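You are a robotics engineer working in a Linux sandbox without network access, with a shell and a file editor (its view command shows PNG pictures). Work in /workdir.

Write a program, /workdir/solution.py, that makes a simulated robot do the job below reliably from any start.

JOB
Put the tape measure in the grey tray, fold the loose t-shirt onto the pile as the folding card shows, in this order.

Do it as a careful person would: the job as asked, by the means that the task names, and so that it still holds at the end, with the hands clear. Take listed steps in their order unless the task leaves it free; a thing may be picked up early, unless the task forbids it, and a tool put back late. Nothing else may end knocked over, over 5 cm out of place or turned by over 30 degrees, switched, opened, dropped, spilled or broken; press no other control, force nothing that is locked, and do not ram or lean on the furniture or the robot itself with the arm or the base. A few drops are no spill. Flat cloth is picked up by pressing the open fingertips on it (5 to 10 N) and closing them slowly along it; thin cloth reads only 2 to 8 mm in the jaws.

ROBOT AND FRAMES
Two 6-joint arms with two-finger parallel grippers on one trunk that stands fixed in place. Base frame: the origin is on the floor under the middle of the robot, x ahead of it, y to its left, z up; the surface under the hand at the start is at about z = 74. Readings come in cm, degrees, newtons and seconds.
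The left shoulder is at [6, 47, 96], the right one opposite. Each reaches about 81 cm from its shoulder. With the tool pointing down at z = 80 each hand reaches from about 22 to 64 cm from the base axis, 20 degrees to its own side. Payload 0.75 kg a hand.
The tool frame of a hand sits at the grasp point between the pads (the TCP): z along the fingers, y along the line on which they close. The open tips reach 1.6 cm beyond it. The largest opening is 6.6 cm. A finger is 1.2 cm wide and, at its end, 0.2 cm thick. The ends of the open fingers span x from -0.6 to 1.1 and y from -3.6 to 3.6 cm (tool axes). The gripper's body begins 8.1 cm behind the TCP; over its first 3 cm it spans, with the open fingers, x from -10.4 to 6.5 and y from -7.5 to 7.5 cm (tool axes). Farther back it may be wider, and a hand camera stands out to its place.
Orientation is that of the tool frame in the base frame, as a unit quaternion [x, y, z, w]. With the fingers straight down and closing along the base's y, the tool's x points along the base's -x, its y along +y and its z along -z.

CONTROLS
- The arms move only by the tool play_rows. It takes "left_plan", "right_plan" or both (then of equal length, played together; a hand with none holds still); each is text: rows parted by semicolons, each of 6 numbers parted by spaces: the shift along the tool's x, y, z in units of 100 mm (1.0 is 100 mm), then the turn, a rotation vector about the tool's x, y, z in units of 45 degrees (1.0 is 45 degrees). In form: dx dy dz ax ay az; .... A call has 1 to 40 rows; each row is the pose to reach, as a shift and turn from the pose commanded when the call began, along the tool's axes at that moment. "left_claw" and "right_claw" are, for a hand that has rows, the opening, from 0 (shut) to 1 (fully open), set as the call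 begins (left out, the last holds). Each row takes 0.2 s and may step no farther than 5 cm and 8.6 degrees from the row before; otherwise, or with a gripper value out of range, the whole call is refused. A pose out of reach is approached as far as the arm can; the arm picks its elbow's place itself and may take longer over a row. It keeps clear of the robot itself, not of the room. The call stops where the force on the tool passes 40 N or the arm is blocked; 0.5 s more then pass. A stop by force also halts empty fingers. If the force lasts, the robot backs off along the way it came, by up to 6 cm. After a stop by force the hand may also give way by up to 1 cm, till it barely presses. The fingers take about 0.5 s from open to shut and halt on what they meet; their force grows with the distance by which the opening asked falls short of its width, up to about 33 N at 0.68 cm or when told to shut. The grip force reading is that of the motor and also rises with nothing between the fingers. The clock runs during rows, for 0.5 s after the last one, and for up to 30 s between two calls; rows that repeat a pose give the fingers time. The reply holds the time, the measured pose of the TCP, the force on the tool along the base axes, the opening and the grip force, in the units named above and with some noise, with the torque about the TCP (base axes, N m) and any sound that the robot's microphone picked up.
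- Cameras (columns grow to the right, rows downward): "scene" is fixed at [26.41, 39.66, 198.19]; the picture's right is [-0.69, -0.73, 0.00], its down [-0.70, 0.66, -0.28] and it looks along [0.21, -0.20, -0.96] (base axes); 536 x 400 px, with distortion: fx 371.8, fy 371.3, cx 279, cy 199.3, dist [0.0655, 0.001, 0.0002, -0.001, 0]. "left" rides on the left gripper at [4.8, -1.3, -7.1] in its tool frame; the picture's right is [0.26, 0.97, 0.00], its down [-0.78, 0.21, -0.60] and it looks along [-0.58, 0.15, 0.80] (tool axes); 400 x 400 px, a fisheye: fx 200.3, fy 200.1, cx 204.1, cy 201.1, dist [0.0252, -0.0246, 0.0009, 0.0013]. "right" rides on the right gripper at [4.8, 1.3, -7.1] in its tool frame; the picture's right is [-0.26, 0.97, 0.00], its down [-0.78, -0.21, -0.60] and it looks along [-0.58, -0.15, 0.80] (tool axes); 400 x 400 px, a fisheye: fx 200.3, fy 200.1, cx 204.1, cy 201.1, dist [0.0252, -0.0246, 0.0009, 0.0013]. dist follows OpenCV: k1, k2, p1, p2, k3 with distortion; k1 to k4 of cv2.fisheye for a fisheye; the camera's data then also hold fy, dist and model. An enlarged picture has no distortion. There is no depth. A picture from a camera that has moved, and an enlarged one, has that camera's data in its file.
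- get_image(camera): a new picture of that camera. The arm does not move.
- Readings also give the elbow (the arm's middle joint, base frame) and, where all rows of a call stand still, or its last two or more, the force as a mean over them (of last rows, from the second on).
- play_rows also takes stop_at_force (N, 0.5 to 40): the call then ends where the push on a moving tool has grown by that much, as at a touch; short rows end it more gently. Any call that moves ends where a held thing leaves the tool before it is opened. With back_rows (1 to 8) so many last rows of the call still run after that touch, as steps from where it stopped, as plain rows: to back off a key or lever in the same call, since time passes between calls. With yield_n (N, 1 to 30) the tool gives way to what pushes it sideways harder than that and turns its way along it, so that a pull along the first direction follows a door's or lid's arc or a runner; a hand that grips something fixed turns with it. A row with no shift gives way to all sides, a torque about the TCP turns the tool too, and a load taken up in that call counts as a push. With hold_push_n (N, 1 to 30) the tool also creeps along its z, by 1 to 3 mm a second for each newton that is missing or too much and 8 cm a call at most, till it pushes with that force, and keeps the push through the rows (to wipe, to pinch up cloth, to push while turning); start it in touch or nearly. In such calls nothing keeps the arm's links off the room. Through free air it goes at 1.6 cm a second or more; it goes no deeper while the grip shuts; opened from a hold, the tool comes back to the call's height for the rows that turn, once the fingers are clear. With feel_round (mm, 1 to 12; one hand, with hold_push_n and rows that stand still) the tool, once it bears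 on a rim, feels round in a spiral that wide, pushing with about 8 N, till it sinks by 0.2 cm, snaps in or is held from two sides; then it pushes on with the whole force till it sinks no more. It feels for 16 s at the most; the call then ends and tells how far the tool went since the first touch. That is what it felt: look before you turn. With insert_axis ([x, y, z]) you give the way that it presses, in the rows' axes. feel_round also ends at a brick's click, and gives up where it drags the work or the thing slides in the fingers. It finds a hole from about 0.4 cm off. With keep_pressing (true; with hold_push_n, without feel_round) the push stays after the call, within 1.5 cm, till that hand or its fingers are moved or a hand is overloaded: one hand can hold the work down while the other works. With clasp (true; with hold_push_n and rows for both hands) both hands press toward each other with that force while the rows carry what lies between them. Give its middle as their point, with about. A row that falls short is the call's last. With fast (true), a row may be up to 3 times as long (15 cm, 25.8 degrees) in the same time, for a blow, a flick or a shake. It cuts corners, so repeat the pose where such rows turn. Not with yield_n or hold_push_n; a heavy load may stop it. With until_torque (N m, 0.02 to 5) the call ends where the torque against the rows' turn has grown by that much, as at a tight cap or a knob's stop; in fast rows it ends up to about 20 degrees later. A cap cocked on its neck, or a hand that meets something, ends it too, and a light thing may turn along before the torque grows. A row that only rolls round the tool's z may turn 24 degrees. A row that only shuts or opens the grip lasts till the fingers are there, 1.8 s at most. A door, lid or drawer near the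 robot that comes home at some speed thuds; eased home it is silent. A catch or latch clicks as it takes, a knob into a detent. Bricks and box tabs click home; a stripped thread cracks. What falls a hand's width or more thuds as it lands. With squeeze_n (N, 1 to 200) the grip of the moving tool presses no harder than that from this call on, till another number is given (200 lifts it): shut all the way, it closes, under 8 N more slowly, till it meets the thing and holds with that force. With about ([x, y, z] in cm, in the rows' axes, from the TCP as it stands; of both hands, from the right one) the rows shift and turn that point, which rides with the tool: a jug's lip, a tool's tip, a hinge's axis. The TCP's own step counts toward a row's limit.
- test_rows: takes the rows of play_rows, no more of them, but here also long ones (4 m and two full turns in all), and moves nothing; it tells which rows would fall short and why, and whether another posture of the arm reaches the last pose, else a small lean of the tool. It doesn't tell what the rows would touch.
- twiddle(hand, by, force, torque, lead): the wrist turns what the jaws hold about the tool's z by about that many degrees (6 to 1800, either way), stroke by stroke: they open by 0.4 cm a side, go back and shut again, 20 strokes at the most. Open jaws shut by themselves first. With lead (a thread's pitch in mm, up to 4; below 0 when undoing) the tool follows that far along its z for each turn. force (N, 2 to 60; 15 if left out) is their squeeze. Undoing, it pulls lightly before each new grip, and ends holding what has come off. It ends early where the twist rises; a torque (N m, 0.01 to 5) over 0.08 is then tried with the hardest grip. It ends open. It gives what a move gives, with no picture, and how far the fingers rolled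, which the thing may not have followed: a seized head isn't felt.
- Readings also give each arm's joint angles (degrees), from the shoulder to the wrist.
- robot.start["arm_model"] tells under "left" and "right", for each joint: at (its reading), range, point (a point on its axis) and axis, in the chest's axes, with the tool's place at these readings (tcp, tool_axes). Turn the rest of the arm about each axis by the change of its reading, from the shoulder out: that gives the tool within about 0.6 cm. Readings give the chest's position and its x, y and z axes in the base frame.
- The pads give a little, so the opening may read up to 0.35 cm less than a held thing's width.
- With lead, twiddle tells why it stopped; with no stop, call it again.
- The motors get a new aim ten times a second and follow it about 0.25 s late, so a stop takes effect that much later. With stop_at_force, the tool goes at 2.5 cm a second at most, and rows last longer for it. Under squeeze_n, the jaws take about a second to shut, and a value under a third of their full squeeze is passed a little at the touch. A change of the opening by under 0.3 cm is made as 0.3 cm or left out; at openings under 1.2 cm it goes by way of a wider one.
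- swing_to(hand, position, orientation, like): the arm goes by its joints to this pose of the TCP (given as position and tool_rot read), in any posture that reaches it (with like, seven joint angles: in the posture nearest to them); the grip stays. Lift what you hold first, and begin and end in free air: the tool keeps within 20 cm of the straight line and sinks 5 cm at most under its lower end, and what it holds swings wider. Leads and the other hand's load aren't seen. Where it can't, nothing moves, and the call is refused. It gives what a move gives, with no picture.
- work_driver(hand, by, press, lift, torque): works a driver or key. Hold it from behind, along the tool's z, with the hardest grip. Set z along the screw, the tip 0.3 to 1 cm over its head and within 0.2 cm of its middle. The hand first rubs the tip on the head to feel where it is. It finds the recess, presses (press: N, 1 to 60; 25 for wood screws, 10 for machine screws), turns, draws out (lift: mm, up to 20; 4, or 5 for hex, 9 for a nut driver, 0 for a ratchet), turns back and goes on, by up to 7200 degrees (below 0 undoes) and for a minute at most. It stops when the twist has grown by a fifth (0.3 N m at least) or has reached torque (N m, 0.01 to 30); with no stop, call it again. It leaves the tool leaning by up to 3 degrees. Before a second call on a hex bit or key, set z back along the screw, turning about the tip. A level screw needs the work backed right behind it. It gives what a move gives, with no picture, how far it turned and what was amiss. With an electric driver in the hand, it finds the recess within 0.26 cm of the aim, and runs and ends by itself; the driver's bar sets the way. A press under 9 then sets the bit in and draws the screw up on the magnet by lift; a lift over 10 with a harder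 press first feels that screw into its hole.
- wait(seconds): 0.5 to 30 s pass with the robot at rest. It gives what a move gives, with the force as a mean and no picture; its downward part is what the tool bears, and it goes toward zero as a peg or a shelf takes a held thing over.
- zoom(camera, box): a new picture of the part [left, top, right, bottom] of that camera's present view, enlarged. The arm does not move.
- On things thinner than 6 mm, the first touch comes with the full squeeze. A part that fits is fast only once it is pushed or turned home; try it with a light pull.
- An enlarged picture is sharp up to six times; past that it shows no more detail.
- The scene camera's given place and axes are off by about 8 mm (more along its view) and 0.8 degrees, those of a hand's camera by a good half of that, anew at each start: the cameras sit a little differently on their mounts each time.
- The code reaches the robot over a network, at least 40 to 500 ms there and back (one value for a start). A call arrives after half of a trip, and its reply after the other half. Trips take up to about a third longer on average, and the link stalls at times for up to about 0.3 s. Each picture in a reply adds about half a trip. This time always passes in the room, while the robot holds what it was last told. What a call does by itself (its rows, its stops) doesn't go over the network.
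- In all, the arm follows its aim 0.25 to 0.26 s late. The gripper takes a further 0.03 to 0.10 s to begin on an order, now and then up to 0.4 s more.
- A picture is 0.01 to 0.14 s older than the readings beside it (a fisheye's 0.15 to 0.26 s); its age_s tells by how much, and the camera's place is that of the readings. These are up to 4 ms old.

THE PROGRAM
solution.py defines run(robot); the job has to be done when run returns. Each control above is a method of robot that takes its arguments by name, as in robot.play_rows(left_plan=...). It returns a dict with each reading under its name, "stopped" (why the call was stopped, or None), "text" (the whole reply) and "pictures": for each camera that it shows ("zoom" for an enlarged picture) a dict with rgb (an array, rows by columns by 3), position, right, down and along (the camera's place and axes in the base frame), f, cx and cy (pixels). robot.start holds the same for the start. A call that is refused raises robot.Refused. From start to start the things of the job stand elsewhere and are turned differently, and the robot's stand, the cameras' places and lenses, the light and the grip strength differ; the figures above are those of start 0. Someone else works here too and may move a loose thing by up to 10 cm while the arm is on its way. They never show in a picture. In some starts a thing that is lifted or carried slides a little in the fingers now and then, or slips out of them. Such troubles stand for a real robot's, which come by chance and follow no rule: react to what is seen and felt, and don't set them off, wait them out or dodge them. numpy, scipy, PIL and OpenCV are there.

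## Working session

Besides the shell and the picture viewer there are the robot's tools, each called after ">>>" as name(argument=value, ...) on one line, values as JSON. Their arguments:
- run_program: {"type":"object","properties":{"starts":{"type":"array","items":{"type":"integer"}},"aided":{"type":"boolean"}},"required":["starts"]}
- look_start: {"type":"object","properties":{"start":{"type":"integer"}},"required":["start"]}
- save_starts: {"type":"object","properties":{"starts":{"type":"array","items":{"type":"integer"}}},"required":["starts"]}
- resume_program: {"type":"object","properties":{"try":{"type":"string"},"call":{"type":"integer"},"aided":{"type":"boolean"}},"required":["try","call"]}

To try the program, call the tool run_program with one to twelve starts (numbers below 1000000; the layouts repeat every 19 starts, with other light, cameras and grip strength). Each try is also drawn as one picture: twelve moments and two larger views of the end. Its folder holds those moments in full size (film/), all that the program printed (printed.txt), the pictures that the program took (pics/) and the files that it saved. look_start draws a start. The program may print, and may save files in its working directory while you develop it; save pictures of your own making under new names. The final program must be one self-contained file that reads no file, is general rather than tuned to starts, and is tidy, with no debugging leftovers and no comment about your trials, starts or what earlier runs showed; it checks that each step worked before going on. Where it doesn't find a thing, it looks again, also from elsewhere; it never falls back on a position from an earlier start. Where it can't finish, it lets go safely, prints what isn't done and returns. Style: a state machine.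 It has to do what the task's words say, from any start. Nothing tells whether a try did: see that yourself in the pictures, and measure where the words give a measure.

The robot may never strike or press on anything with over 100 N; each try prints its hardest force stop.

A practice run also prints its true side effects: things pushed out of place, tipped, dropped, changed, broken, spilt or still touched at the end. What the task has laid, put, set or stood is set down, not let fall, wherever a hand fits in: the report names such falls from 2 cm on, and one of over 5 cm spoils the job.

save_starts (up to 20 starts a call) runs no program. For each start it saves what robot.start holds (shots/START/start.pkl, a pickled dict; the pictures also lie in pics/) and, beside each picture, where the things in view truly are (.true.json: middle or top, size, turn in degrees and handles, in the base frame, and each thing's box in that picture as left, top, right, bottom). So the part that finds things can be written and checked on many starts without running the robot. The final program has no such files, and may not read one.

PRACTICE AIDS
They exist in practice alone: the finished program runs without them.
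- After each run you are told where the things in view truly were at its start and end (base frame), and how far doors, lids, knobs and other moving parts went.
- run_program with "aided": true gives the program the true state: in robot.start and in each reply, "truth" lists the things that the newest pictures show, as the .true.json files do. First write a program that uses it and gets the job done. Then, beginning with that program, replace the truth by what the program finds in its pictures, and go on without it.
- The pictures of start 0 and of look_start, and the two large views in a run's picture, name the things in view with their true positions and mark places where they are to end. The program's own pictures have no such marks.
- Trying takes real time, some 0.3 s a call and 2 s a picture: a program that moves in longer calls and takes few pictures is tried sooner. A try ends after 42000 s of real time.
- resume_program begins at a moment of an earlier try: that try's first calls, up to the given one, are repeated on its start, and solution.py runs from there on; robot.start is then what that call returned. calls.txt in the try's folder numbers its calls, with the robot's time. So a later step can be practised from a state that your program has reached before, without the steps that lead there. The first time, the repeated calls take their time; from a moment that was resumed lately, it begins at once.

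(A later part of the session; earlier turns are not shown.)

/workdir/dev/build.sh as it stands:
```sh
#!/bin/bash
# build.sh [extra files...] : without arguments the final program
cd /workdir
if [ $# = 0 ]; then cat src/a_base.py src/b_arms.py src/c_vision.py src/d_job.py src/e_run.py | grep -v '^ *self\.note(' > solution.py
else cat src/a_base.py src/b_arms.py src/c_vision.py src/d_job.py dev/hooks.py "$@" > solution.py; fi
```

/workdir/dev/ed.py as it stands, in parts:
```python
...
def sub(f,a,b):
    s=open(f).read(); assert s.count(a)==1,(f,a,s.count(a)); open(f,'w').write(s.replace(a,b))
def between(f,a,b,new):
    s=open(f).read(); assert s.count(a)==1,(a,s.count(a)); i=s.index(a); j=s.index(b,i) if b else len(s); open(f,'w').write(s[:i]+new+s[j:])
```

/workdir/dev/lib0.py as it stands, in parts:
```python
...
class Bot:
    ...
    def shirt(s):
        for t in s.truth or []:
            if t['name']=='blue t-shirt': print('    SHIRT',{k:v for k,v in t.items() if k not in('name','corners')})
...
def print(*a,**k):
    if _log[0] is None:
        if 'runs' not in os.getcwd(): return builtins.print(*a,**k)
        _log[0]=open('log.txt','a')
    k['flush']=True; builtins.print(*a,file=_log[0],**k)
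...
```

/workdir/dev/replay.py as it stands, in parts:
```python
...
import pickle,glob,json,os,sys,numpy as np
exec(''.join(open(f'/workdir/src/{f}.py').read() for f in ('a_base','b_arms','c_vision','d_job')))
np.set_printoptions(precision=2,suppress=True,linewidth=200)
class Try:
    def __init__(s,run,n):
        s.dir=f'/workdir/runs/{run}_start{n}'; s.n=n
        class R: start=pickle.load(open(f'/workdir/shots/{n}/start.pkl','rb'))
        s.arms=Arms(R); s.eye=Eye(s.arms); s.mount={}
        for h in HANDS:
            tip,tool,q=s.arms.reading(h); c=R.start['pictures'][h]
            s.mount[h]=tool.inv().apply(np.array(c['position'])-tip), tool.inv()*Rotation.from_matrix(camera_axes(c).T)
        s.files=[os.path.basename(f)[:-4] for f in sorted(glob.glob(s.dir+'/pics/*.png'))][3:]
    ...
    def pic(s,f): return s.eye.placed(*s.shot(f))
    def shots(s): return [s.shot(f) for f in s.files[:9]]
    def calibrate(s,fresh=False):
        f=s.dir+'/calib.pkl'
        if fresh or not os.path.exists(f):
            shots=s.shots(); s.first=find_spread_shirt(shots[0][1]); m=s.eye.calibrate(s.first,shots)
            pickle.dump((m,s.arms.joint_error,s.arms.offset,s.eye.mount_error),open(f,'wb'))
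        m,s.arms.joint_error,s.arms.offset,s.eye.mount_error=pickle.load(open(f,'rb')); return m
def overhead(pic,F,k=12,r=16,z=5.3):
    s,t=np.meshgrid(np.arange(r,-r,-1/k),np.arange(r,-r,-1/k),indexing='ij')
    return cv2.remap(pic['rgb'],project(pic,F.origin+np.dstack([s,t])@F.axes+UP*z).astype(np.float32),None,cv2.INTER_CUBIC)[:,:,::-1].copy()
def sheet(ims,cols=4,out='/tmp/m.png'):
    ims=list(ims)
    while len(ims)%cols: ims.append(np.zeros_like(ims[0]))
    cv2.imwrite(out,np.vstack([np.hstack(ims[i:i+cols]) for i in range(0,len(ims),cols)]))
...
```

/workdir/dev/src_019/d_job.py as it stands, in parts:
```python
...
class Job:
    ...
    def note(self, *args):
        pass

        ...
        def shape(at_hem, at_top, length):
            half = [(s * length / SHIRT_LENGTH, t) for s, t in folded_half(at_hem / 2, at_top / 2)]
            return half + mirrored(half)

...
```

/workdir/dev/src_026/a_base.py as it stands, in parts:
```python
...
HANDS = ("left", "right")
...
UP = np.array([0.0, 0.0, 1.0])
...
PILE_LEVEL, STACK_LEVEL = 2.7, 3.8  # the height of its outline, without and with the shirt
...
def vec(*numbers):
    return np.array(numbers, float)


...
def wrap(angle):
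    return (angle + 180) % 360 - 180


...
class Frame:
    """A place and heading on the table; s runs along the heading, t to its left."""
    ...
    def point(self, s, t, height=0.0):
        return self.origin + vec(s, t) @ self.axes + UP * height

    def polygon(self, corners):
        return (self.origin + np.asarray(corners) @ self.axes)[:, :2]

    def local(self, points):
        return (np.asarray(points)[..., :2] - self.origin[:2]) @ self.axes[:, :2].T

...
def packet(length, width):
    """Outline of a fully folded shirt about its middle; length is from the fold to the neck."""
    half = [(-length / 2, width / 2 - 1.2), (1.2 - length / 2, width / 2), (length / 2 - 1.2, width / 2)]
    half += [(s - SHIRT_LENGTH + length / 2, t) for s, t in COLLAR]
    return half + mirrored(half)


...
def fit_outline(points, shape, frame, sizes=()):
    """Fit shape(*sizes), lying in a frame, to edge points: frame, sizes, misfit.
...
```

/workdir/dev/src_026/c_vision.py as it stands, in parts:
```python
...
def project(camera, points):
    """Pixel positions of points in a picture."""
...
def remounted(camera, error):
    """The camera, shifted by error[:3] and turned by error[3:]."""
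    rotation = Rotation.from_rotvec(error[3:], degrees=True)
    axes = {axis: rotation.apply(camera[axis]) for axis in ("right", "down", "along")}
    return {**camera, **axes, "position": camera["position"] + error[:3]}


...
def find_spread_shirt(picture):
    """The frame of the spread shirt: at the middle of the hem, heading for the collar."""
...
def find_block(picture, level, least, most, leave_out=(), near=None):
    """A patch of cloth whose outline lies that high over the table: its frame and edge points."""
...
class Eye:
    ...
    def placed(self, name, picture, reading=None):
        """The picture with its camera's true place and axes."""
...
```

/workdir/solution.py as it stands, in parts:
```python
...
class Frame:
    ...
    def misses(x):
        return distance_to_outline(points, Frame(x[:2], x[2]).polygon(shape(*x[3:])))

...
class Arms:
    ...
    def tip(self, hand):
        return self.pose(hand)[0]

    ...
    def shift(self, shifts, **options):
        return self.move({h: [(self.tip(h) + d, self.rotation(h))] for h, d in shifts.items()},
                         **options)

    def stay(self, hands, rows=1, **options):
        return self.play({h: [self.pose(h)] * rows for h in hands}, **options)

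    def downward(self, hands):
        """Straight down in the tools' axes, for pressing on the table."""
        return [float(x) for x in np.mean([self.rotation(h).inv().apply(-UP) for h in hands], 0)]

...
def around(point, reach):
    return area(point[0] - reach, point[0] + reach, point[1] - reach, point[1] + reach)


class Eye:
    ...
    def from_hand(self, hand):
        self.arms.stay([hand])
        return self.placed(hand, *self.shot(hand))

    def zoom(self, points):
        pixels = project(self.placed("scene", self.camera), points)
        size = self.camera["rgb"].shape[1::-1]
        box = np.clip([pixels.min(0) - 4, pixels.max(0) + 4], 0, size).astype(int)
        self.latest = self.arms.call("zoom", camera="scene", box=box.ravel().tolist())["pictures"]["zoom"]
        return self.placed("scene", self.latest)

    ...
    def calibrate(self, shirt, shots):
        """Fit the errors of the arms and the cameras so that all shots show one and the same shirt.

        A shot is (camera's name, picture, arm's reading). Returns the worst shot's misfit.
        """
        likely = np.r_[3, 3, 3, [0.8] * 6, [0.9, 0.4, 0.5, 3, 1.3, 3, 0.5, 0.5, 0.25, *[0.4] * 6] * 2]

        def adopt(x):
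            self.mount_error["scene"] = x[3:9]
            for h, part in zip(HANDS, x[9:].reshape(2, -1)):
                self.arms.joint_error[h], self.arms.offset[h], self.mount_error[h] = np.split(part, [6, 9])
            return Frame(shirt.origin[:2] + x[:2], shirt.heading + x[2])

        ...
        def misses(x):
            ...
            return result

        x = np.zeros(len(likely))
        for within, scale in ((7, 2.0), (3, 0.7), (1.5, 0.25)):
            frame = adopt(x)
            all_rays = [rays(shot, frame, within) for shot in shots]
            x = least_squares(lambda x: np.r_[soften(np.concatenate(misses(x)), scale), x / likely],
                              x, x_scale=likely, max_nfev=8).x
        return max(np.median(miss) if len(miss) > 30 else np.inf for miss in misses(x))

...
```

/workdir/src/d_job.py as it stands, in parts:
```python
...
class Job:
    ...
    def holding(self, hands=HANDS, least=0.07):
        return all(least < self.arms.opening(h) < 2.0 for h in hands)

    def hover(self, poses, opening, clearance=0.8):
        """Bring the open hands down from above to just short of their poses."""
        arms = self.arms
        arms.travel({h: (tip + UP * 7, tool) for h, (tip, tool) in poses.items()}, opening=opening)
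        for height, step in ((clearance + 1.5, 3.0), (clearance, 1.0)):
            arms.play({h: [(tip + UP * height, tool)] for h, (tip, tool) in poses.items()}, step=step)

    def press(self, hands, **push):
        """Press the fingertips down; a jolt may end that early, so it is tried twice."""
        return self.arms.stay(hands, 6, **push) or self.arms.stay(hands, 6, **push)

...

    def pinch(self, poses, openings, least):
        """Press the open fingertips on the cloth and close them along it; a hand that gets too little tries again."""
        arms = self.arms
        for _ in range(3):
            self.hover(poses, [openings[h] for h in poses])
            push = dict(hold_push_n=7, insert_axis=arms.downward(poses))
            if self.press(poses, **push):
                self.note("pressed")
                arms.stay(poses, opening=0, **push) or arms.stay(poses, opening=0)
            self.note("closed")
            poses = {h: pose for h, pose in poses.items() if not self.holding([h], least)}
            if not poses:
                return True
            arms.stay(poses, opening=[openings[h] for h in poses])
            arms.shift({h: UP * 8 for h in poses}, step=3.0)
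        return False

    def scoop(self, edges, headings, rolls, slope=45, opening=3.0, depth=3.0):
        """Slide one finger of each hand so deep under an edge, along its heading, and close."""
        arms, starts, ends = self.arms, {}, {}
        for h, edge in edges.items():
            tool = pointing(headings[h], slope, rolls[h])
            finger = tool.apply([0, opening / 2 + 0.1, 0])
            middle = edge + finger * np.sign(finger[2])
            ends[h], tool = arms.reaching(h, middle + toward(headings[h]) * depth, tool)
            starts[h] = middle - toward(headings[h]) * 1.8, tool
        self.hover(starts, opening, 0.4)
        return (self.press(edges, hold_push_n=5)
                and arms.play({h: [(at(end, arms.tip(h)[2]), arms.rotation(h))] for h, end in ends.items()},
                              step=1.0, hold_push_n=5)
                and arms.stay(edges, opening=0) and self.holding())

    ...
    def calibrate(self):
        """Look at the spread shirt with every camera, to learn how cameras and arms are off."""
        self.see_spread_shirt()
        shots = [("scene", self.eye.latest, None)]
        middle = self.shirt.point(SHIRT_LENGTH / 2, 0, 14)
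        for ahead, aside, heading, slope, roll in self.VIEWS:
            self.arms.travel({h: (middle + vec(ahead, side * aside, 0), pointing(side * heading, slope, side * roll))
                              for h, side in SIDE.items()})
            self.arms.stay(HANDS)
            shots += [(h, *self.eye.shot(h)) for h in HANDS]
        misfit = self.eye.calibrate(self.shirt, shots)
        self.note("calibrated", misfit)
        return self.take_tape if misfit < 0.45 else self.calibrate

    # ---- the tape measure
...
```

View /tmp/m.png

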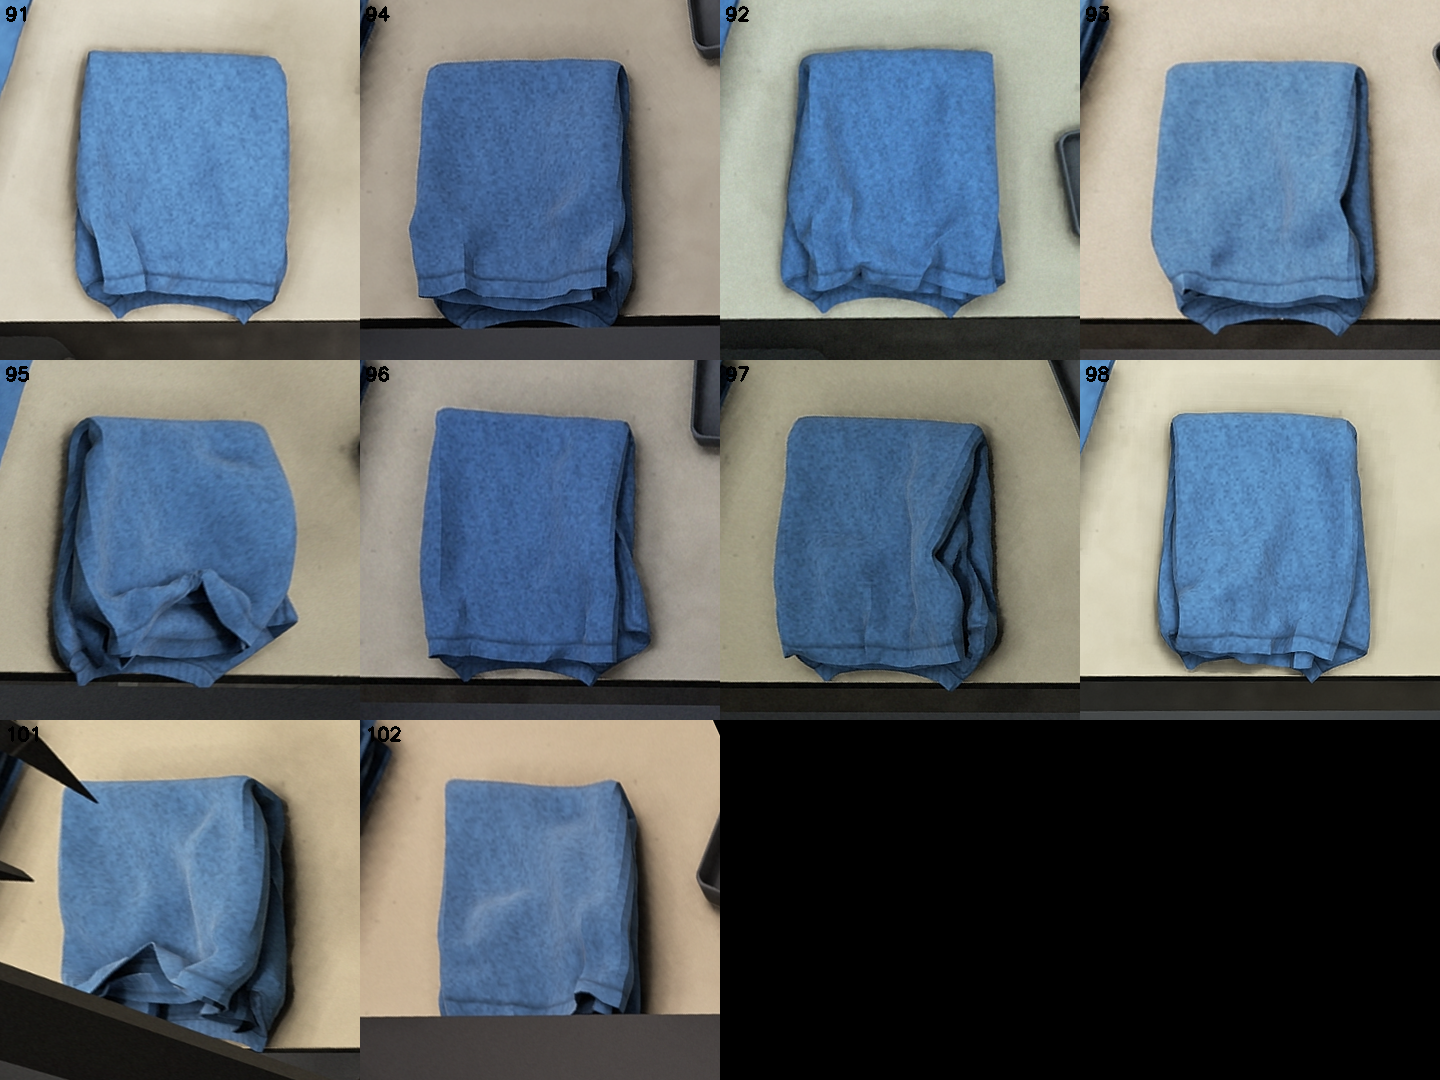

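```bash
cd /workdir && cat dev/v_23.py | head -30; cat > /tmp/a.py <<'EOF'
exec(open('/workdir/dev/replay.py').read())
ims=[]
def view(P,pile,tag,s0=7):
    k=14; out=[]
    for h in HANDS:
        t=np.arange(14,2,-1/k) if h=='left' else np.arange(-2,-14,-1/k); t,z=np.meshgrid(t,np.arange(10,-1,-1/k))
        pts=pile.point(s0,0)+t[...,None]*pile.axes[1]+z[...,None]*UP
        im=cv2.remap(P[h]['rgb'],project(P[h],pts).astype(np.float32),None,cv2.INTER_CUBIC)[:,:,::-1].copy()
        im=cv2.convertScaleAbs(im,alpha=1.5)
        for m,c in((9.45,(0,0,255)),(10.95,(0,200,255))):
            x=int((14-m)*k) if h=='left' else int((m-2)*k); cv2.line(im,(x,0),(x,12),c,1); cv2.line(im,(x,140),(x,160),c,1)
        out.append(im)
    im=np.hstack(out); cv2.putText(im,tag,(150,14),0,.5,(0,0,0),1); return cv2.copyMakeBorder(im,0,4,0,6,0)
for n in (91,94,92,93,95,96,97,98,101,102):
    T=Try('026',n); T.calibrate(); F=T.files
    pairs=[i for i in range(20,len(F)-1) if 'left' in F[i] and 'right' in F[i+1] and int(F[i+1][:3])-int(F[i][:3])<=2]
    fr,pts=find_block(T.pic(F[pairs[0]-2]),PILE_LEVEL,300,900,[Frame((34,-7),180).polygon(packet(21.5,19.5))],vec(41.5,17,74))
    pile=fit_outline(pts,packet,Frame(fr.origin,-17+wrap(4*(fr.heading+17))/4),(21.5,19))[0]
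    i=pairs[2]; P={'left':T.pic(F[i]),'right':T.pic(F[i+1])}; ims.append(view(P,pile,str(n)))
print([(pile.local(P[h]['position']),P[h]['position'][2]-74) for h in HANDS])
for n in range(79,91):
    P={}
    for h in HANDS:
        d=pickle.load(open(sorted(glob.glob(f'/workdir/runs/025_start{n}/h*_align_packet_{h}.pkl'))[2],'rb')); P[h]=d['pic']
    ims.append(view(P,Frame(*d['pile']),str(n)))
sheet(ims)
EOF
python3 /tmp/a.py
```

```text
UPW = [(0.13, 7.5, 48, 25), (0.3, 13, 56, 55), (0.5, 16, 60, 90)]
def slack(e): return UPW + [(0.68, 12, 60, 100), (0.83, 7.5, (60 + e) / 2, 120), (0.93, 5.2, e, 150), (1, 4.2, e, 178)]
WAYS = {0: slack(48), 1: slack(64), 2: UPW + [(0.72, 15, 62, 120), (0.92, 11, 64, 152), (1, 7.5, 65, 172), (1, 4.2, 65, 178)], 3: slack(64)}
class J(DevJob):
    K = (START - 55) // 3 % 4
    HEM_WAY = WAYS[K]; HEM_DEPTH, HEM_SPREAD = (4.2, 0.9) if K == 3 else (3.0, 1.3)
    LAND = 2.5 if START % 2 else 0.6
    SNAP = (('fold_hem', 'folded'),)
    def note(self, tag, *args):
        super().note(tag, *args)
        if (self.name, tag) == ('fold_hem', 'folded'):
            t = [t for t in self.arms.truth or [] if t['name'] == 'blue t-shirt']
            if t: log('  own', np.array([np.r_[self.shirt.local(c), c[2] - TABLE] for c in np.array(t[0]['own_corners'])[:2]]).ravel())
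    def second(self, what, finder, points):
        for hand in HANDS:
            m = points.mean(0)
            if (hand == 'left') != (m[1] > -3): continue
            try:
                p = self.eye.from_above(hand, m, heading_of(m - self.arms.shoulder[hand])); pickle.dump(dict(pic=p, truth=self.arms.truth), open(f'above_{self.arms.n}_{what}.pkl', 'wb'))
                log('  above', what, hand, *map(short, finder(p) or ['None']))
            except GiveUp as e: log('  above fails', e)
    def see_shirt(self, guess):
        super().see_shirt(guess)
        if self.name == 'inspect_shirt' and START % 3 == 0:
            def f(p):
                c = guess.found_in(p, [self.pile_outline()]); return c and (c.origin[:2], c.heading, c.sizes)
            self.second(guess.shape.__name__, f, self.shirt.outline() @ np.eye(2, 3) + UP * 75)
    def see_pile(self, level, leave_out=()):
        near = self.pile.origin; super().see_pile(level, leave_out)
        if START % 3 == 1:
[(array([-10.23,  12.68]), np.float64(13.753951005654102)), (array([ -9.34, -12.29]), np.float64(13.961427120308898))]
```

View /tmp/m.png

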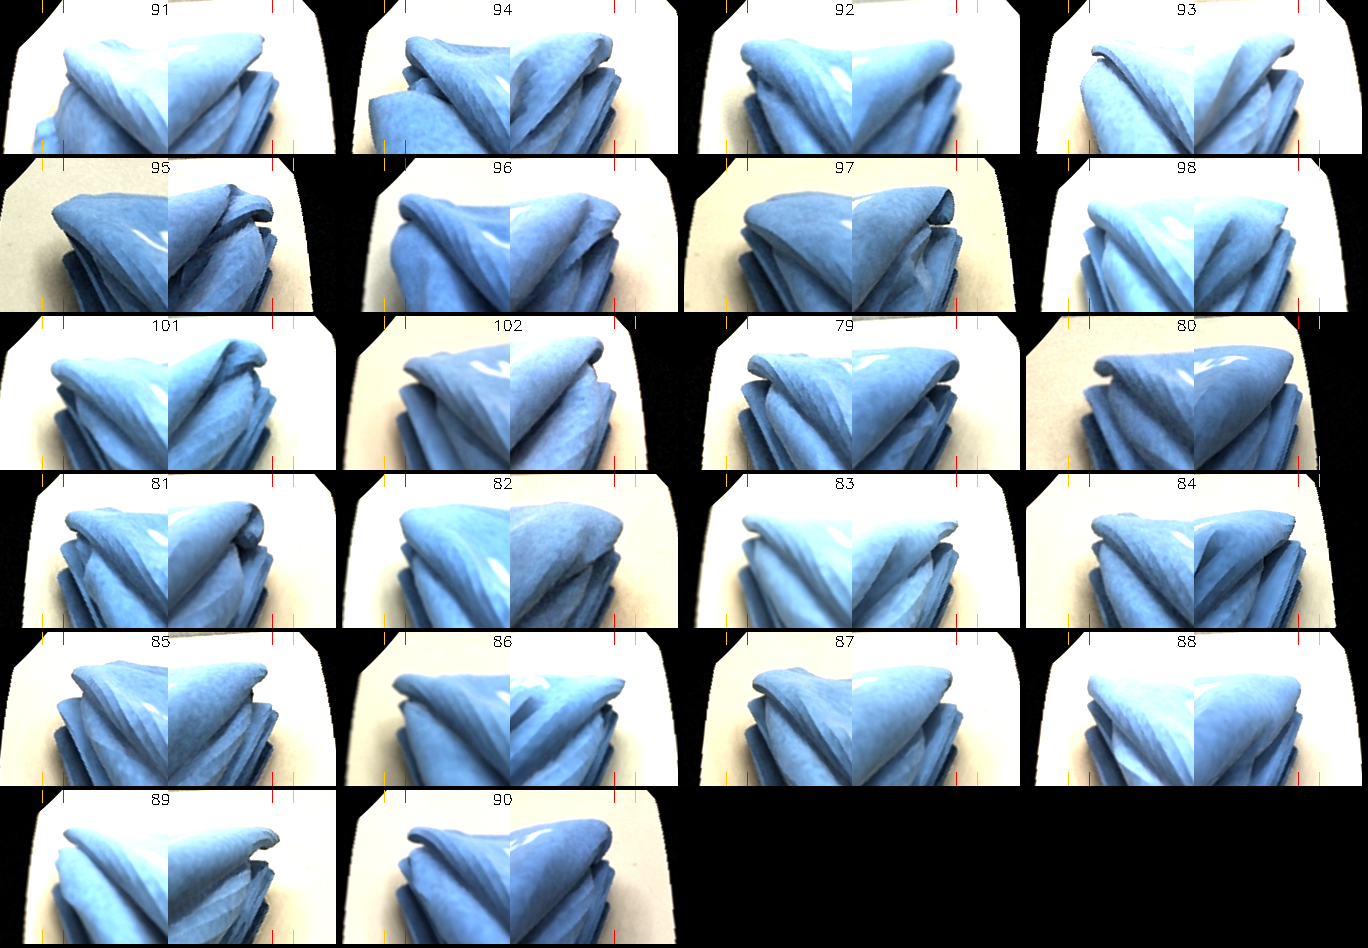

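```bash
cd /workdir && cat > /tmp/a.py <<'EOF'
exec(open('/workdir/dev/replay.py').read())
import re
def T(d,n): return [t for t in d['truth'] or [] if t['name']==n]
for run in ('025','024'):
 for D in sorted(glob.glob(f'runs/{run}_start*')):
    out=[D[-2:]]
    vs=sorted(glob.glob(D+'/v[0-8]*.pkl'))
    for tag in ('swing_strip','fold_hem','lift_packet'):
        f=[v for v in vs if v.endswith(tag+'.pkl')]
        if not f: continue
        t=T(pickle.load(open(f[-1],'rb')),'blue t-shirt')[0]; oc=np.array(t['own_corners']); 
        F=Frame(t['neck'],0)
        S=pickle.load(open(sorted(glob.glob(D+'/s*_'+{'swing_strip':'fold_hem','fold_hem':'shift_packet','lift_packet':'lay_packet'}[tag]+'.pkl'))[0],'rb'))['job']['shirt']['C']
        F=Frame(S[0],S[1]); l=F.local(oc[:2]); out.append('%s L %5.1f z%3.1f R %5.1f z%3.1f'%(tag[:5],-l[0,1],oc[0,2]-74,-l[1,1],oc[1,2]-74)+(' w%4.1f'%S[3][0] if tag=='swing_strip' else ''))
    log=open(D+'/log.txt').read()
    sc=re.findall(r'scooped.*?l \[(.*?)\].*?w([\d.]+).*?r \[(.*?)\].*?w([\d.]+)',log)[-1]
    out.append('grip w %s %s gap %.1f'%(sc[1],sc[3],float(sc[0].split()[1])-float(sc[2].split()[1])))
    hs=sorted(glob.glob(D+'/h*_*_packet_right.pkl'))
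    if hs:
        d=pickle.load(open(hs[0],'rb')); t=T(d,'blue t-shirt')[0]; P=Frame(*d['pile']); l=P.local(np.array(t['own_corners'])[:2]); out.append('laid L %4.1f R %4.1f'%(l[0,1],l[1,1]))
    sh=re.findall(r'shoulders \[(.*?)\]',log)
    if sh: out.append(sh[0])
    print(*out,sep=' | ')
EOF
python3 /tmp/a.py
```

```text
79 | swing L  -2.7 z0.6 R  -0.3 z2.3 w13.1 | fold_ L   2.6 z0.5 R  -4.9 z0.6 | lift_ L   2.5 z0.4 R  -4.8 z0.6 | grip w 0.41 0.47 gap 6.8 | laid L  5.2 R -5.6 | 9.3 7.8 9.6 8.5
80 | swing L  -0.9 z0.7 R   1.4 z2.0 w14.3 | fold_ L   2.9 z0.5 R  -3.3 z1.5 | lift_ L   3.2 z0.5 R  -3.2 z1.5 | grip w 0.35 0.35 gap 7.9 | laid L  2.0 R -4.7 | 6.9 9.3 9.  9.3
81 | swing L  -1.6 z0.6 R  -0.1 z2.2 w13.9 | fold_ L   0.9 z0.9 R  -6.5 z0.8 | lift_ L   1.0 z0.8 R  -6.4 z0.7 | grip w 0.68 0.4 gap 6.9 | laid L  5.0 R -3.9 | 8.8 7.3 9.4 8.5
82 | swing L  -2.0 z0.6 R   1.9 z1.7 w12.7 | fold_ L   3.7 z0.4 R  -3.2 z0.6 | lift_ L   3.5 z0.4 R  -3.4 z0.6 | grip w 0.61 0.41 gap 6.2 | laid L  5.0 R -5.4 | 9.5 9.2 9.5 9.2
83 | swing L  -2.9 z0.6 R   1.1 z1.9 w12.5 | fold_ L   1.4 z0.4 R  -3.5 z0.6 | lift_ L   1.4 z0.4 R  -3.5 z0.6 | grip w 0.39 0.55 gap 6.9 | laid L  5.5 R -5.3 | 8.5 8.  9.1 8.6
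84 | swing L  -3.5 z0.7 R   2.3 z1.5 w11.8 | fold_ L   2.4 z0.4 R  -5.4 z1.6 | lift_ L   2.2 z0.4 R  -5.4 z1.6 | grip w 0.41 0.44 gap 6.2 | laid L  5.3 R -4.9 | 7.2 9.3 8.4 9.4
85 | swing L  -2.2 z0.6 R  -0.7 z1.9 w13.6 | fold_ L   3.4 z1.5 R  -5.7 z0.7 | lift_ L   3.5 z1.4 R  -5.7 z0.6 | grip w 0.42 0.45 gap 6.7 | laid L  3.5 R -5.5 | 7.8 8.6 9.  8.6
86 | swing L  -1.4 z0.6 R   1.9 z1.6 w13.0 | fold_ L   2.6 z0.6 R  -2.5 z0.6 | lift_ L   2.7 z0.6 R  -2.4 z0.5 | grip w 0.43 0.41 gap 6.7 | laid L  6.8 R -4.0 | 9.3 8.8 9.3 9.4
87 | swing L  -1.9 z0.7 R   0.2 z2.1 w13.6 | fold_ L   1.3 z0.5 R  -3.1 z0.7 | lift_ L   1.3 z0.5 R  -3.1 z0.7 | grip w 0.45 0.39 gap 7.3 | laid L  3.7 R -4.2 | 8.9 7.7 8.9 8.8
88 | swing L  -2.2 z0.6 R  -1.3 z2.4 w13.6 | fold_ L   3.6 z0.6 R  -3.7 z0.4 | lift_ L   3.7 z0.5 R  -3.7 z0.4 | grip w 0.48 0.4 gap 6.2 | laid L  4.2 R -5.2 | 8.6 8.1 9.6 8.8
89 | swing L  -2.9 z0.6 R   1.1 z2.3 w13.2 | fold_ L   3.1 z0.3 R  -3.9 z0.6 | lift_ L   3.3 z0.3 R  -3.9 z0.5 | grip w 0.4 0.36 gap 6.7 | laid L  7.9 R -4.9 | 10.   7.3 10.2  8.4
90 | swing L  -2.9 z0.6 R  -0.2 z2.1 w13.9 | fold_ L   1.3 z1.1 R  -6.3 z1.0 | lift_ L   1.4 z1.1 R  -6.3 z0.9 | grip w 0.37 0.4 gap 7.3 | laid L  4.9 R -4.9 | 8.8 8.5 9.1 8.5
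67 | swing L  -1.0 z0.7 R  -0.6 z1.9 w13.7 | fold_ L   3.7 z0.4 R  -5.2 z1.5 | lift_ L   3.9 z0.5 R  -5.1 z1.5 | grip w 0.47 0.49 gap 7.1 | 8.5 9.5 9.3 9.5
68 | swing L  -0.8 z1.4 R   1.6 z2.2 w13.4 | fold_ L   3.8 z0.9 R  -5.1 z0.8 | lift_ L   3.9 z1.0 R  -5.1 z0.8 | grip w 0.4 0.47 gap 6.8 | 11.6  6.8 11.6  9.3
69 | swing L  -2.2 z0.7 R   0.1 z2.2 w13.1 | fold_ L   2.4 z0.5 R  -3.5 z1.0 | lift_ L   2.5 z0.5 R  -3.5 z0.9 | grip w 0.5 0.5 gap 6.3 | 10.   9.  10.   9.6
70 | swing L  -3.4 z0.6 R  -0.7 z2.0 w13.2 | fold_ L   2.7 z0.4 R  -3.8 z0.6 | lift_ L   2.4 z0.3 R  -3.7 z0.6 | grip w 0.36 0.5 gap 7.0 | 10.3  7.8 10.8  9.4
71 | swing L  -2.4 z0.8 R  -1.1 z1.5 w12.8 | fold_ L   2.8 z0.5 R  -4.8 z1.7 | lift_ L   2.7 z0.5 R  -4.9 z1.7 | grip w 0.5 0.5 gap 6.8 | 9.5 9.  9.6 9.5
72 | swing L  -3.7 z1.4 R  -1.1 z2.3 w10.9 | fold_ L  -3.3 z0.9 R  -2.6 z0.6 | lift_ L  -1.6 z0.9 R  -1.0 z0.6 | grip w 0.42 0.39 gap 6.3 | 10.2  8.8 10.2  9.4
73 | swing L  -1.7 z0.7 R   0.7 z2.0 w13.7 | fold_ L   2.2 z0.9 R  -4.0 z0.5 | lift_ L   2.5 z0.8 R  -3.6 z0.5 | grip w 0.34 0.42 gap 7.1 |  7.2 10.4  9.5 10.4
74 | swing L  -1.9 z0.6 R   1.1 z2.2 w12.7 | fold_ L   3.8 z1.1 R  -4.3 z0.8 | lift_ L   4.0 z1.0 R  -4.1 z0.8 | grip w 0.33 0.45 gap 7.1 | 9.6 8.7 9.6 9.3
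75 | swing L  -1.5 z0.7 R   0.5 z2.0 w13.6 | fold_ L   2.4 z0.5 R  -5.8 z0.7 | lift_ L   2.7 z0.5 R  -5.6 z0.7 | grip w 0.53 0.48 gap 7.2 | 8.7 9.7 9.2 9.7
76 | swing L  -1.1 z0.7 R   1.2 z1.8 w12.9 | fold_ L   3.2 z1.3 R  -4.6 z0.7 | lift_ L   3.4 z1.3 R  -4.5 z0.7 | grip w 0.48 0.34 gap 7.5 | 8.3 8.5 9.1 9. 
77 | swing L  -1.2 z0.7 R   1.2 z2.4 w13.4 | fold_ L   3.8 z-0.1 R  -4.4 z0.7 | lift_ L   3.8 z0.1 R  -4.3 z0.7 | grip w 0.45 0.35 gap 7.0 | 9.  9.1 9.8 9.8
78 | swing L  -1.9 z0.6 R  -0.9 z2.0 w13.4 | fold_ L   3.0 z1.0 R  -4.8 z0.6 | lift_ L   3.0 z1.0 R  -4.9 z0.6 | grip w 0.49 0.36 gap 6.8 | 10.7  7.8 10.7  9.6
```

```bash
cd /workdir && cat > /tmp/c.py <<'EOF'
import sys,time
src=open('/workdir/dev/replay.py').read()
stages=sys.argv[1]
src=src.replace("exec(''.join(open(f'/workdir/src/{f}.py').read() for f in ('a_base','b_arms','c_vision','d_job')))","exec(''.join(open(f'/workdir/src/{f}.py').read() for f in ('a_base','b_arms','c_vision','d_job')).replace('((7, 2.0), (3, 0.7), (1.5, 0.25))',stages))")
exec(src)
rng=np.random.default_rng(1)
for n in map(int,sys.argv[2:]):
    out=[]
    for trial in range(4):
        T=Try('026',n); shots=T.shots()
        if trial:
            a=rng.uniform(0,360); R0=Try('026',n); R0.calibrate() if n!=99 else None
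            true=remounted(shots[0][1],R0.eye.mount_error['scene'] if n!=99 else vec(0,0,0,-1.2,-.6,.3))
            ax=true['right']*np.cos(np.radians(a))+true['down']*np.sin(np.radians(a))
            shots[0]=('scene',remounted(true,np.r_[0,0,0,ax*2.4]),None)
        f=find_spread_shirt(shots[0][1])
        if f is None: out.append('nofind'); continue
        t=time.process_time(); m=T.eye.calibrate(f,shots); g=find_spread_shirt(T.eye.placed(*shots[0]))
        out.append('off %4.1f m %4.2f err %s %.0fs'%(np.linalg.norm(f.origin[:2]-(26.05,6.65)),m,g and (g.origin[:2]-(26.05,6.65)).round(1),time.process_time()-t))
    print(n,*out,sep=' | ',flush=True)
EOF
export OMP_NUM_THREADS=1 OPENBLAS_NUM_THREADS=1
python3 /tmp/c.py '((7, 2.0), (3, 0.7), (1.5, 0.25))' 99 101 97 94 95 > /tmp/c1.txt 2>&1 &
python3 /tmp/c.py '((14, 6.0), (7, 2.0), (3, 0.7), (1.5, 0.25))' 99 101 97 94 95 > /tmp/c2.txt 2>&1; wait; cat /tmp/c1.txt; echo; cat /tmp/c2.txt
```

```text
99 | off  5.2 m  inf err [2.4 0.8] 5s | off 12.5 m 0.83 err [-6.4 -5.7] 4s | nofind | nofind
101 | off  3.1 m 0.17 err [-0.6  0.2] 5s | nofind | off  9.1 m 0.18 err [-0.3 -0.3] 4s | off 13.0 m 0.18 err [-0.3 -0.3] 5s
97 | off  2.9 m 0.18 err [-0.6  0.1] 6s | off  6.5 m 0.17 err [-0.8  0.2] 4s | off  6.2 m 0.17 err [-0.6 -0. ] 6s | off  9.5 m 0.18 err [-0.8 -0.1] 5s
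94 | off  2.9 m 0.18 err [-0.   0.2] 5s | off  9.4 m 0.56 err [1.9 0.9] 5s | off  6.4 m 0.16 err [-0.1  0.2] 6s | off  8.9 m 0.20 err [-0.1 -0.1] 7s
95 | off  0.3 m 0.17 err [ 0.6 -0.2] 7s | off  6.0 m 0.17 err [ 0.1 -0.4] 6s | off  6.5 m 0.16 err [ 0.8 -0.4] 6s | off  5.6 m 0.16 err [ 0.3 -0.6] 6s

99 | off  5.2 m 0.18 err [-0.3  0.2] 6s | off 12.5 m 0.18 err [-0.4 -0.1] 6s | nofind | nofind
101 | off  3.1 m 0.19 err [-0.5  0.1] 7s | nofind | off  9.1 m 0.17 err [-0.2 -0.2] 5s | off 13.0 m 0.19 err [-0.3 -0.4] 7s
97 | off  2.9 m 0.17 err [-0.4 -0.1] 7s | off  6.5 m 0.16 err [-0.8  0.3] 8s | off  6.2 m 0.22 err [-0.6 -0.4] 6s | off  9.5 m 0.19 err [-0.8 -0. ] 7s
94 | off  2.9 m 0.19 err [0.3 0.3] 8s | off  9.4 m 0.17 err [0.2 0.1] 8s | off  6.4 m 0.19 err [-0.2  0.1] 8s | off  8.9 m 0.18 err [-0.   0.1] 9s
95 | off  0.3 m 0.17 err [ 0.4 -0.2] 7s | off  6.0 m 0.16 err [ 0.3 -0.3] 7s | off  6.5 m 0.14 err [ 0.7 -0.2] 8s | off  5.6 m 0.16 err [ 0.2 -0.5] 7s
```

```bash
cd /workdir && python3 - <<'EOF'
exec(open('dev/ed.py').read())
# calibration
sub(C,'''        A shot is (camera's name, picture, arm's reading). Returns the worst shot's misfit.
''','''        A shot is (camera's name, picture, arm's reading). A fit that leaves any shot out is not kept.
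''')
sub(C,'((7, 2.0), (3, 0.7), (1.5, 0.25))','((14, 6.0), (7, 2.0), (3, 0.7), (1.5, 0.25))')
sub(C,'''        return max(np.median(miss) if len(miss) > 30 else np.inf for miss in misses(x))''','''        fits = all(len(miss) > 30 and np.median(miss) < 0.45 for miss in misses(x))
        adopt(x * fits)
        return fits''')
sub(D,'''        misfit = self.eye.calibrate(self.shirt, shots)
        self.note("calibrated", misfit)
        return self.take_tape if misfit < 0.45 else self.calibrate
''','''        return self.take_tape if self.eye.calibrate(self.shirt, shots) else self.calibrate
''')
# pinch
between(D,'    def pinch(self, poses','    def scoop(','''    def gather(self, hands):
        """Close the fingers along the cloth while they press on it; a jolt lifts them, so they then press anew."""
        arms = self.arms
        push = dict(hold_push_n=7, insert_axis=arms.downward(hands))
        for _ in range(3):
            if self.press(hands, **push) and arms.stay(hands, opening=0, **push):
                return
        arms.stay(hands, opening=0)

    def pinch(self, poses, openings, least):
        """Pinch up the cloth at these poses; a hand that gets too little tries again."""
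        arms = self.arms
        for _ in range(3):
            self.hover(poses, [openings[h] for h in poses])
            self.gather(poses)
            self.note("closed")
            poses = {h: pose for h, pose in poses.items() if not self.holding([h], least)}
            if not poses:
                return True
            arms.stay(poses, opening=[openings[h] for h in poses])
            arms.shift({h: UP * 8 for h in poses}, step=3.0)
        return False

''')
EOF
sed -n '/def gather/,/def scoop/p' src/d_job.py | tail -8; cat dev/ed.py
cat > /tmp/a.py <<'EOF'
exec(open('/workdir/dev/replay.py').read())
T=Try('026',100); T.calibrate(); z=[f for f in T.files if 'zoom' in f]
sh=find_spread_shirt(T.pic(z[1])); print(sh.origin,sh.heading)
start=T.arms.robot.start
job=dict(tray=dict(F=(vec(48.1,-25.9,74),-102)),pile=dict(F=(vec(41.3,49.6,74),15)),shirt=dict(C=(sh.origin,sh.heading,'whole_shirt',(),0.3,None)))
pickle.dump(dict(name='spread_face_down',job=job,shut={'left':True,'right':True},joint_error=T.arms.joint_error,offset=T.arms.offset,mount_error=T.eye.mount_error,start=start,state={},n=44),open('/workdir/dev/r100.pkl','wb'))
EOF
python3 /tmp/a.py
cat > dev/v_27.py <<'EOF'
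MODE = 0
class J(DevJob):
    RESUME = '/workdir/dev/r100.pkl'; looked = False
    def see_spread_shirt(self):
        if self.tries['spread_face_down'] > 1: super().see_spread_shirt()
    def pinch(self, poses, openings, least):
        if self.tries['spread_face_down'] > 1: return super().pinch(poses, openings, least)
        self.note('resumed')
        if MODE == 0: self.arms.stay(poses, opening=0)
        if MODE == 1: self.gather(poses)
        self.note('closed'); return True
    def carry(self, *a, **k):
        if not self.looked:
            self.looked = True; self.note('lifted')
            pickle.dump(dict(pic=self.eye.from_hand('right'), shirt=(self.shirt.origin, self.shirt.heading)), open('lifted.pkl', 'wb'))
            self.eye.zoom(around(self.arms.tip('right'), 18))
            if MODE == 0: raise KeyboardInterrupt
        super().carry(*a, **k)
    def fold_near_side(self): return None
def make(robot): return J(robot)
def run(robot):
    job = make(robot)
    try: job.run()
    except KeyboardInterrupt: pass
    except Exception: log(traceback.format_exc()[-900:])
EOF
dev/build.sh dev/v_27.py; python3 -m py_compile solution.py
```

```text
            poses = {h: pose for h, pose in poses.items() if not self.holding([h], least)}
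            if not poses:
                return True
            arms.stay(poses, opening=[openings[h] for h in poses])
            arms.shift({h: UP * 8 for h in poses}, step=3.0)
        return False

    def scoop(self, edges, headings, rolls, slope=45, opening=3.0, depth=3.0):
A,B,C,D=[f'/workdir/src/{n}.py' for n in('a_base','b_arms','c_vision','d_job')]
def sub(f,a,b):
    s=open(f).read(); assert s.count(a)==1,(f,a,s.count(a)); open(f,'w').write(s.replace(a,b))
def between(f,a,b,new):
    s=open(f).read(); assert s.count(a)==1,(a,s.count(a)); i=s.index(a); j=s.index(b,i) if b else len(s); open(f,'w').write(s[:i]+new+s[j:])
[26.35  6.23 74.  ] 5.7959562430234275
```

>>> resume_program(try="026_start100", call=44, aided=true)

```text
start 100: the program ran to its end; ended at 70 s after 5 calls; force stops 1, the hardest at 43 N; side effects: works tee is still touched; picture: runs/028_start100/film.png
truly, at the start (base frame, cm): tape measure middle [37.9, -13.0, 74.9], turned -79.0 degrees; works tray top [48.1, -25.9, 74.4], turned -102.0 degrees; blue t-shirt middle [49.1, 9.0, 74.2], its own corners (two of the hem, then the upper outer ends) [[24.3, 23.2, 74.2], [27.8, -9.9, 74.2], [63.2, -14.9, 74.3], [57.9, 35.3, 74.3]], the middle of its top edge [69.3, 11.2, 74.2], 100% lying open; grey tray middle [48.1, -25.9, 75.0], turned -102.0 degrees
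truly, at the end (base frame, cm): tape measure middle [48.7, -25.8, 75.3], turned -41.0 degrees; works tray top [48.1, -25.9, 74.4], turned -102.0 degrees; blue t-shirt middle [50.2, 9.9, 74.5], its own corners (two of the hem, then the upper outer ends) [[27.2, 19.8, 76.2], [29.3, -8.0, 75.3], [65.0, -12.8, 74.2], [60.1, 33.8, 74.2]], the middle of its top edge [69.4, 13.6, 74.7], 99% lying open; folded blue t-shirt middle [42.2, 49.8, 77.1], turned -75.0 degrees; folded blue t-shirt middle [42.0, 50.7, 75.0], turned -78.0 degrees
```

```bash
cd /workdir; cat runs/028_start100/log.txt | cut -c1-220; ls runs/028_start100/pics; sed -i 's/^MODE = 0/MODE = 1/' dev/v_27.py; dev/build.sh dev/v_27.py
```

```text
== spread_face_down #44 t=62.1 real=0
  #44 resumed | l [67.2 19.4 74.9] F[ 7 -5  2] w1.06 | r [28.2 16.1 74.8] F[ 2  3 -1] w5.22
  #45 closed | l [67.1 19.4 75. ] F[-5  2  0] w0.41 | r [27.8 16.2 74.8] F[ 4 10  0] w0.18
  #45 pinched | l [67.1 19.4 75. ] F[-5  2  0] w0.41 | r [27.8 16.2 74.8] F[ 4 10  0] w0.18
  #46 lifted | l [66.6 19.7 77. ] F[ 2 -1 -5] w0.41 | r [32.5 16.2 80.2] F[ 3  4 -4] w0.18
060_right.json
060_right.png
061_zoom.json
061_zoom.png
```

>>> resume_program(try="026_start100", call=44, aided=true)

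```text
start 100: the program ran to its end; ended at 84 s after 12 calls; force stops 1, the hardest at 43 N; side effects: none; picture: runs/029_start100/film.png
truly, at the start (base frame, cm): tape measure middle [37.9, -13.0, 74.9], turned -79.0 degrees; works tray top [48.1, -25.9, 74.4], turned -102.0 degrees; blue t-shirt middle [49.1, 9.0, 74.2], its own corners (two of the hem, then the upper outer ends) [[24.3, 23.2, 74.2], [27.8, -9.9, 74.2], [63.2, -14.9, 74.3], [57.9, 35.3, 74.3]], the middle of its top edge [69.3, 11.2, 74.2], 100% lying open; grey tray middle [48.1, -25.9, 75.0], turned -102.0 degrees
truly, at the end (base frame, cm): tape measure middle [48.7, -25.8, 75.3], turned -41.0 degrees; works tray top [48.1, -25.9, 74.4], turned -102.0 degrees; blue t-shirt middle [52.7, 10.0, 74.5], its own corners (two of the hem, then the upper outer ends) [[57.3, -12.0, 74.7], [41.5, -13.7, 74.2], [31.0, 20.0, 74.4], [48.6, 21.6, 74.7]], the middle of its top edge [55.1, 29.8, 74.2], 74% lying open; folded blue t-shirt middle [42.2, 49.8, 77.1], turned -75.0 degrees; folded blue t-shirt middle [42.0, 50.7, 75.0], turned -78.0 degrees; grey tray middle [48.1, -25.9, 75.0], turned -102.0 degrees
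Not done: the tape measure is not in the tray; the t-shirt does not lie neatly folded on the pile
```

```bash
cd /workdir; cat runs/029_start100/log.txt | cut -c1-220; python3 - <<'EOF'
import cv2,glob,numpy as np
fs=sorted(glob.glob('runs/028_start100/pics/*.png'))+sorted(glob.glob('runs/029_start100/pics/*.png'))
ims=[]
for f in fs:
    im=cv2.imread(f); k=400/max(im.shape[:2]); im=cv2.resize(im,None,fx=k,fy=k); o=np.zeros((400,400,3),np.uint8); o[:im.shape[0],:im.shape[1]]=im[:400,:400]; cv2.putText(o,f[5:8]+f.split('/')[-1],(3,14),0,.5,(0,0,255)); ims.append(o)
while len(ims)%3: ims.append(ims[0]*0)
cv2.imwrite('/tmp/m.png',np.vstack([np.hstack(ims[i:i+3]) for i in range(0,len(ims),3)]))
EOF
```

```text
== spread_face_down #44 t=62.1 real=0
  #44 resumed | l [67.2 19.4 74.9] F[ 7 -5  2] w1.06 | r [28.2 16.1 74.8] F[ 2  3 -1] w5.22
  #46 closed | l [67.5 19.2 74.9] F[-11   5   9] w0.41 | r [28.  16.7 74.7] F[0 1 8] w0.23
  #46 pinched | l [67.5 19.2 74.9] F[-11   5   9] w0.41 | r [28.  16.7 74.7] F[0 1 8] w0.23
  #47 lifted | l [66.9 19.4 76.2] F[15 -9 -5] w0.41 | r [32.5 16.3 78.4] F[ 5 11 -4] w0.23
  #52 laid | l [62.6 28.1 76.7] F[-12   3   2] w0.39 | r [ 62.1 -10.9  76.3] F[-13  -4   3] w0.23
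  seen [ 58.4 -13.9  74. ] 93.2 [7.2 9. ] | centre=[52.7,10.0,74.5] corners=[[41.5,-13.7,74.2],[64.7,-11.8,75.2],[63.2,29.9,74.8],[31.0,20.0,74.4]] top_z=76.2 lies_open=0.74 neck=[55.1,29.8,74.2]
== fold_near_side #56 t=83.4 real=283
```

View /tmp/m.png

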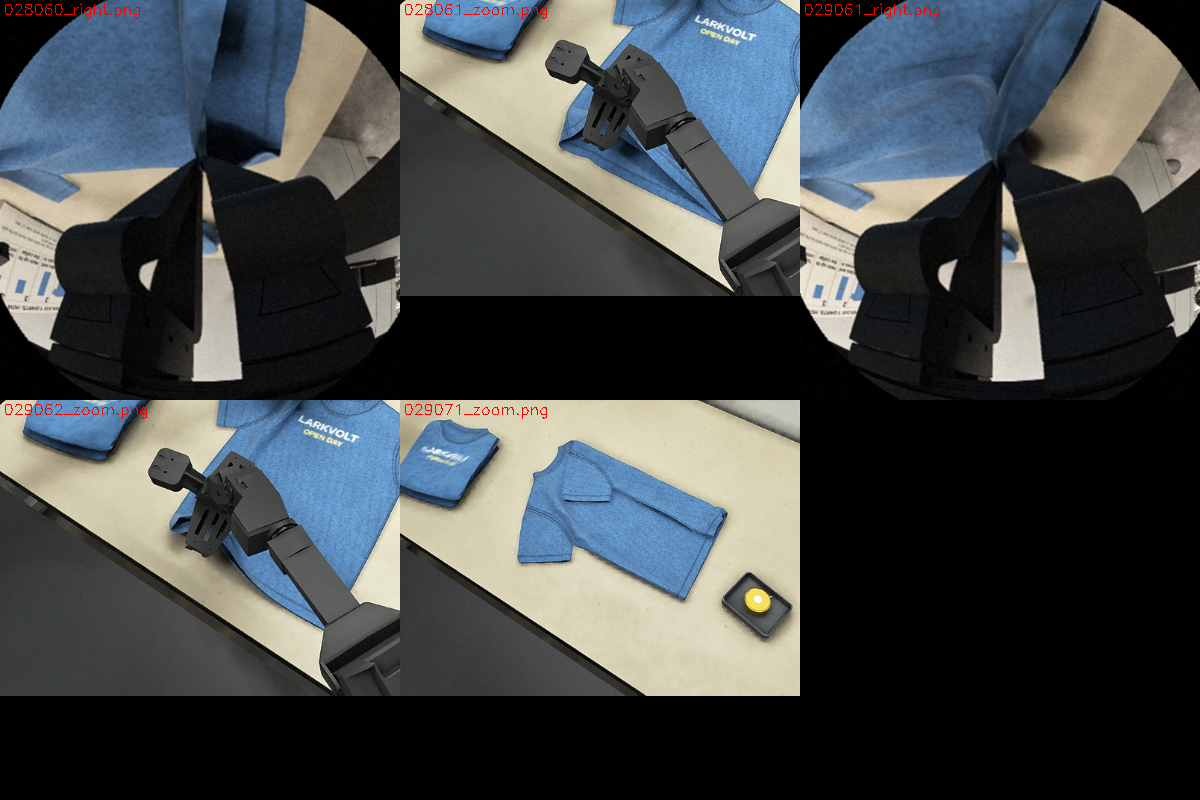

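```bash
cd /workdir && cat > /tmp/a.py <<'EOF'
exec(open('/workdir/dev/replay.py').read())
ims=[]
for r in ('028','029'):
    d=pickle.load(open(f'runs/{r}_start100/lifted.pkl','rb')); S=Frame(*d['shirt']); k=16
    im=overhead(d['pic'],Frame(S.point(4,6),S.heading),k,12,0.3)
    for s in range(-4,13,2): cv2.line(im,(0,(16-s)*k),(8,(16-s)*k),(0,0,255)); cv2.putText(im,str(s),(10,(16-s)*k+4),0,.35,(0,0,255))
    for t in range(-4,17,2): cv2.line(im,((18-t)*k,0),((18-t)*k,8),(0,0,255)); cv2.putText(im,str(t),((18-t)*k-4,20),0,.35,(0,0,255))
    print(S.local(d['pic']['position']),d['pic']['position'][2]-74, S.local(vec(32.5,16.2)))
    ims.append(im)
sheet(ims,2)
EOF
python3 /tmp/a.py; grep -h -A3 "== spread" runs/025*/log.txt | grep -c pressed
```

```text
[5.9  0.65] 11.792620921491974 [7.12 9.29]
[5.98 0.77] 9.984508884610165 [7.12 9.29]
12
```

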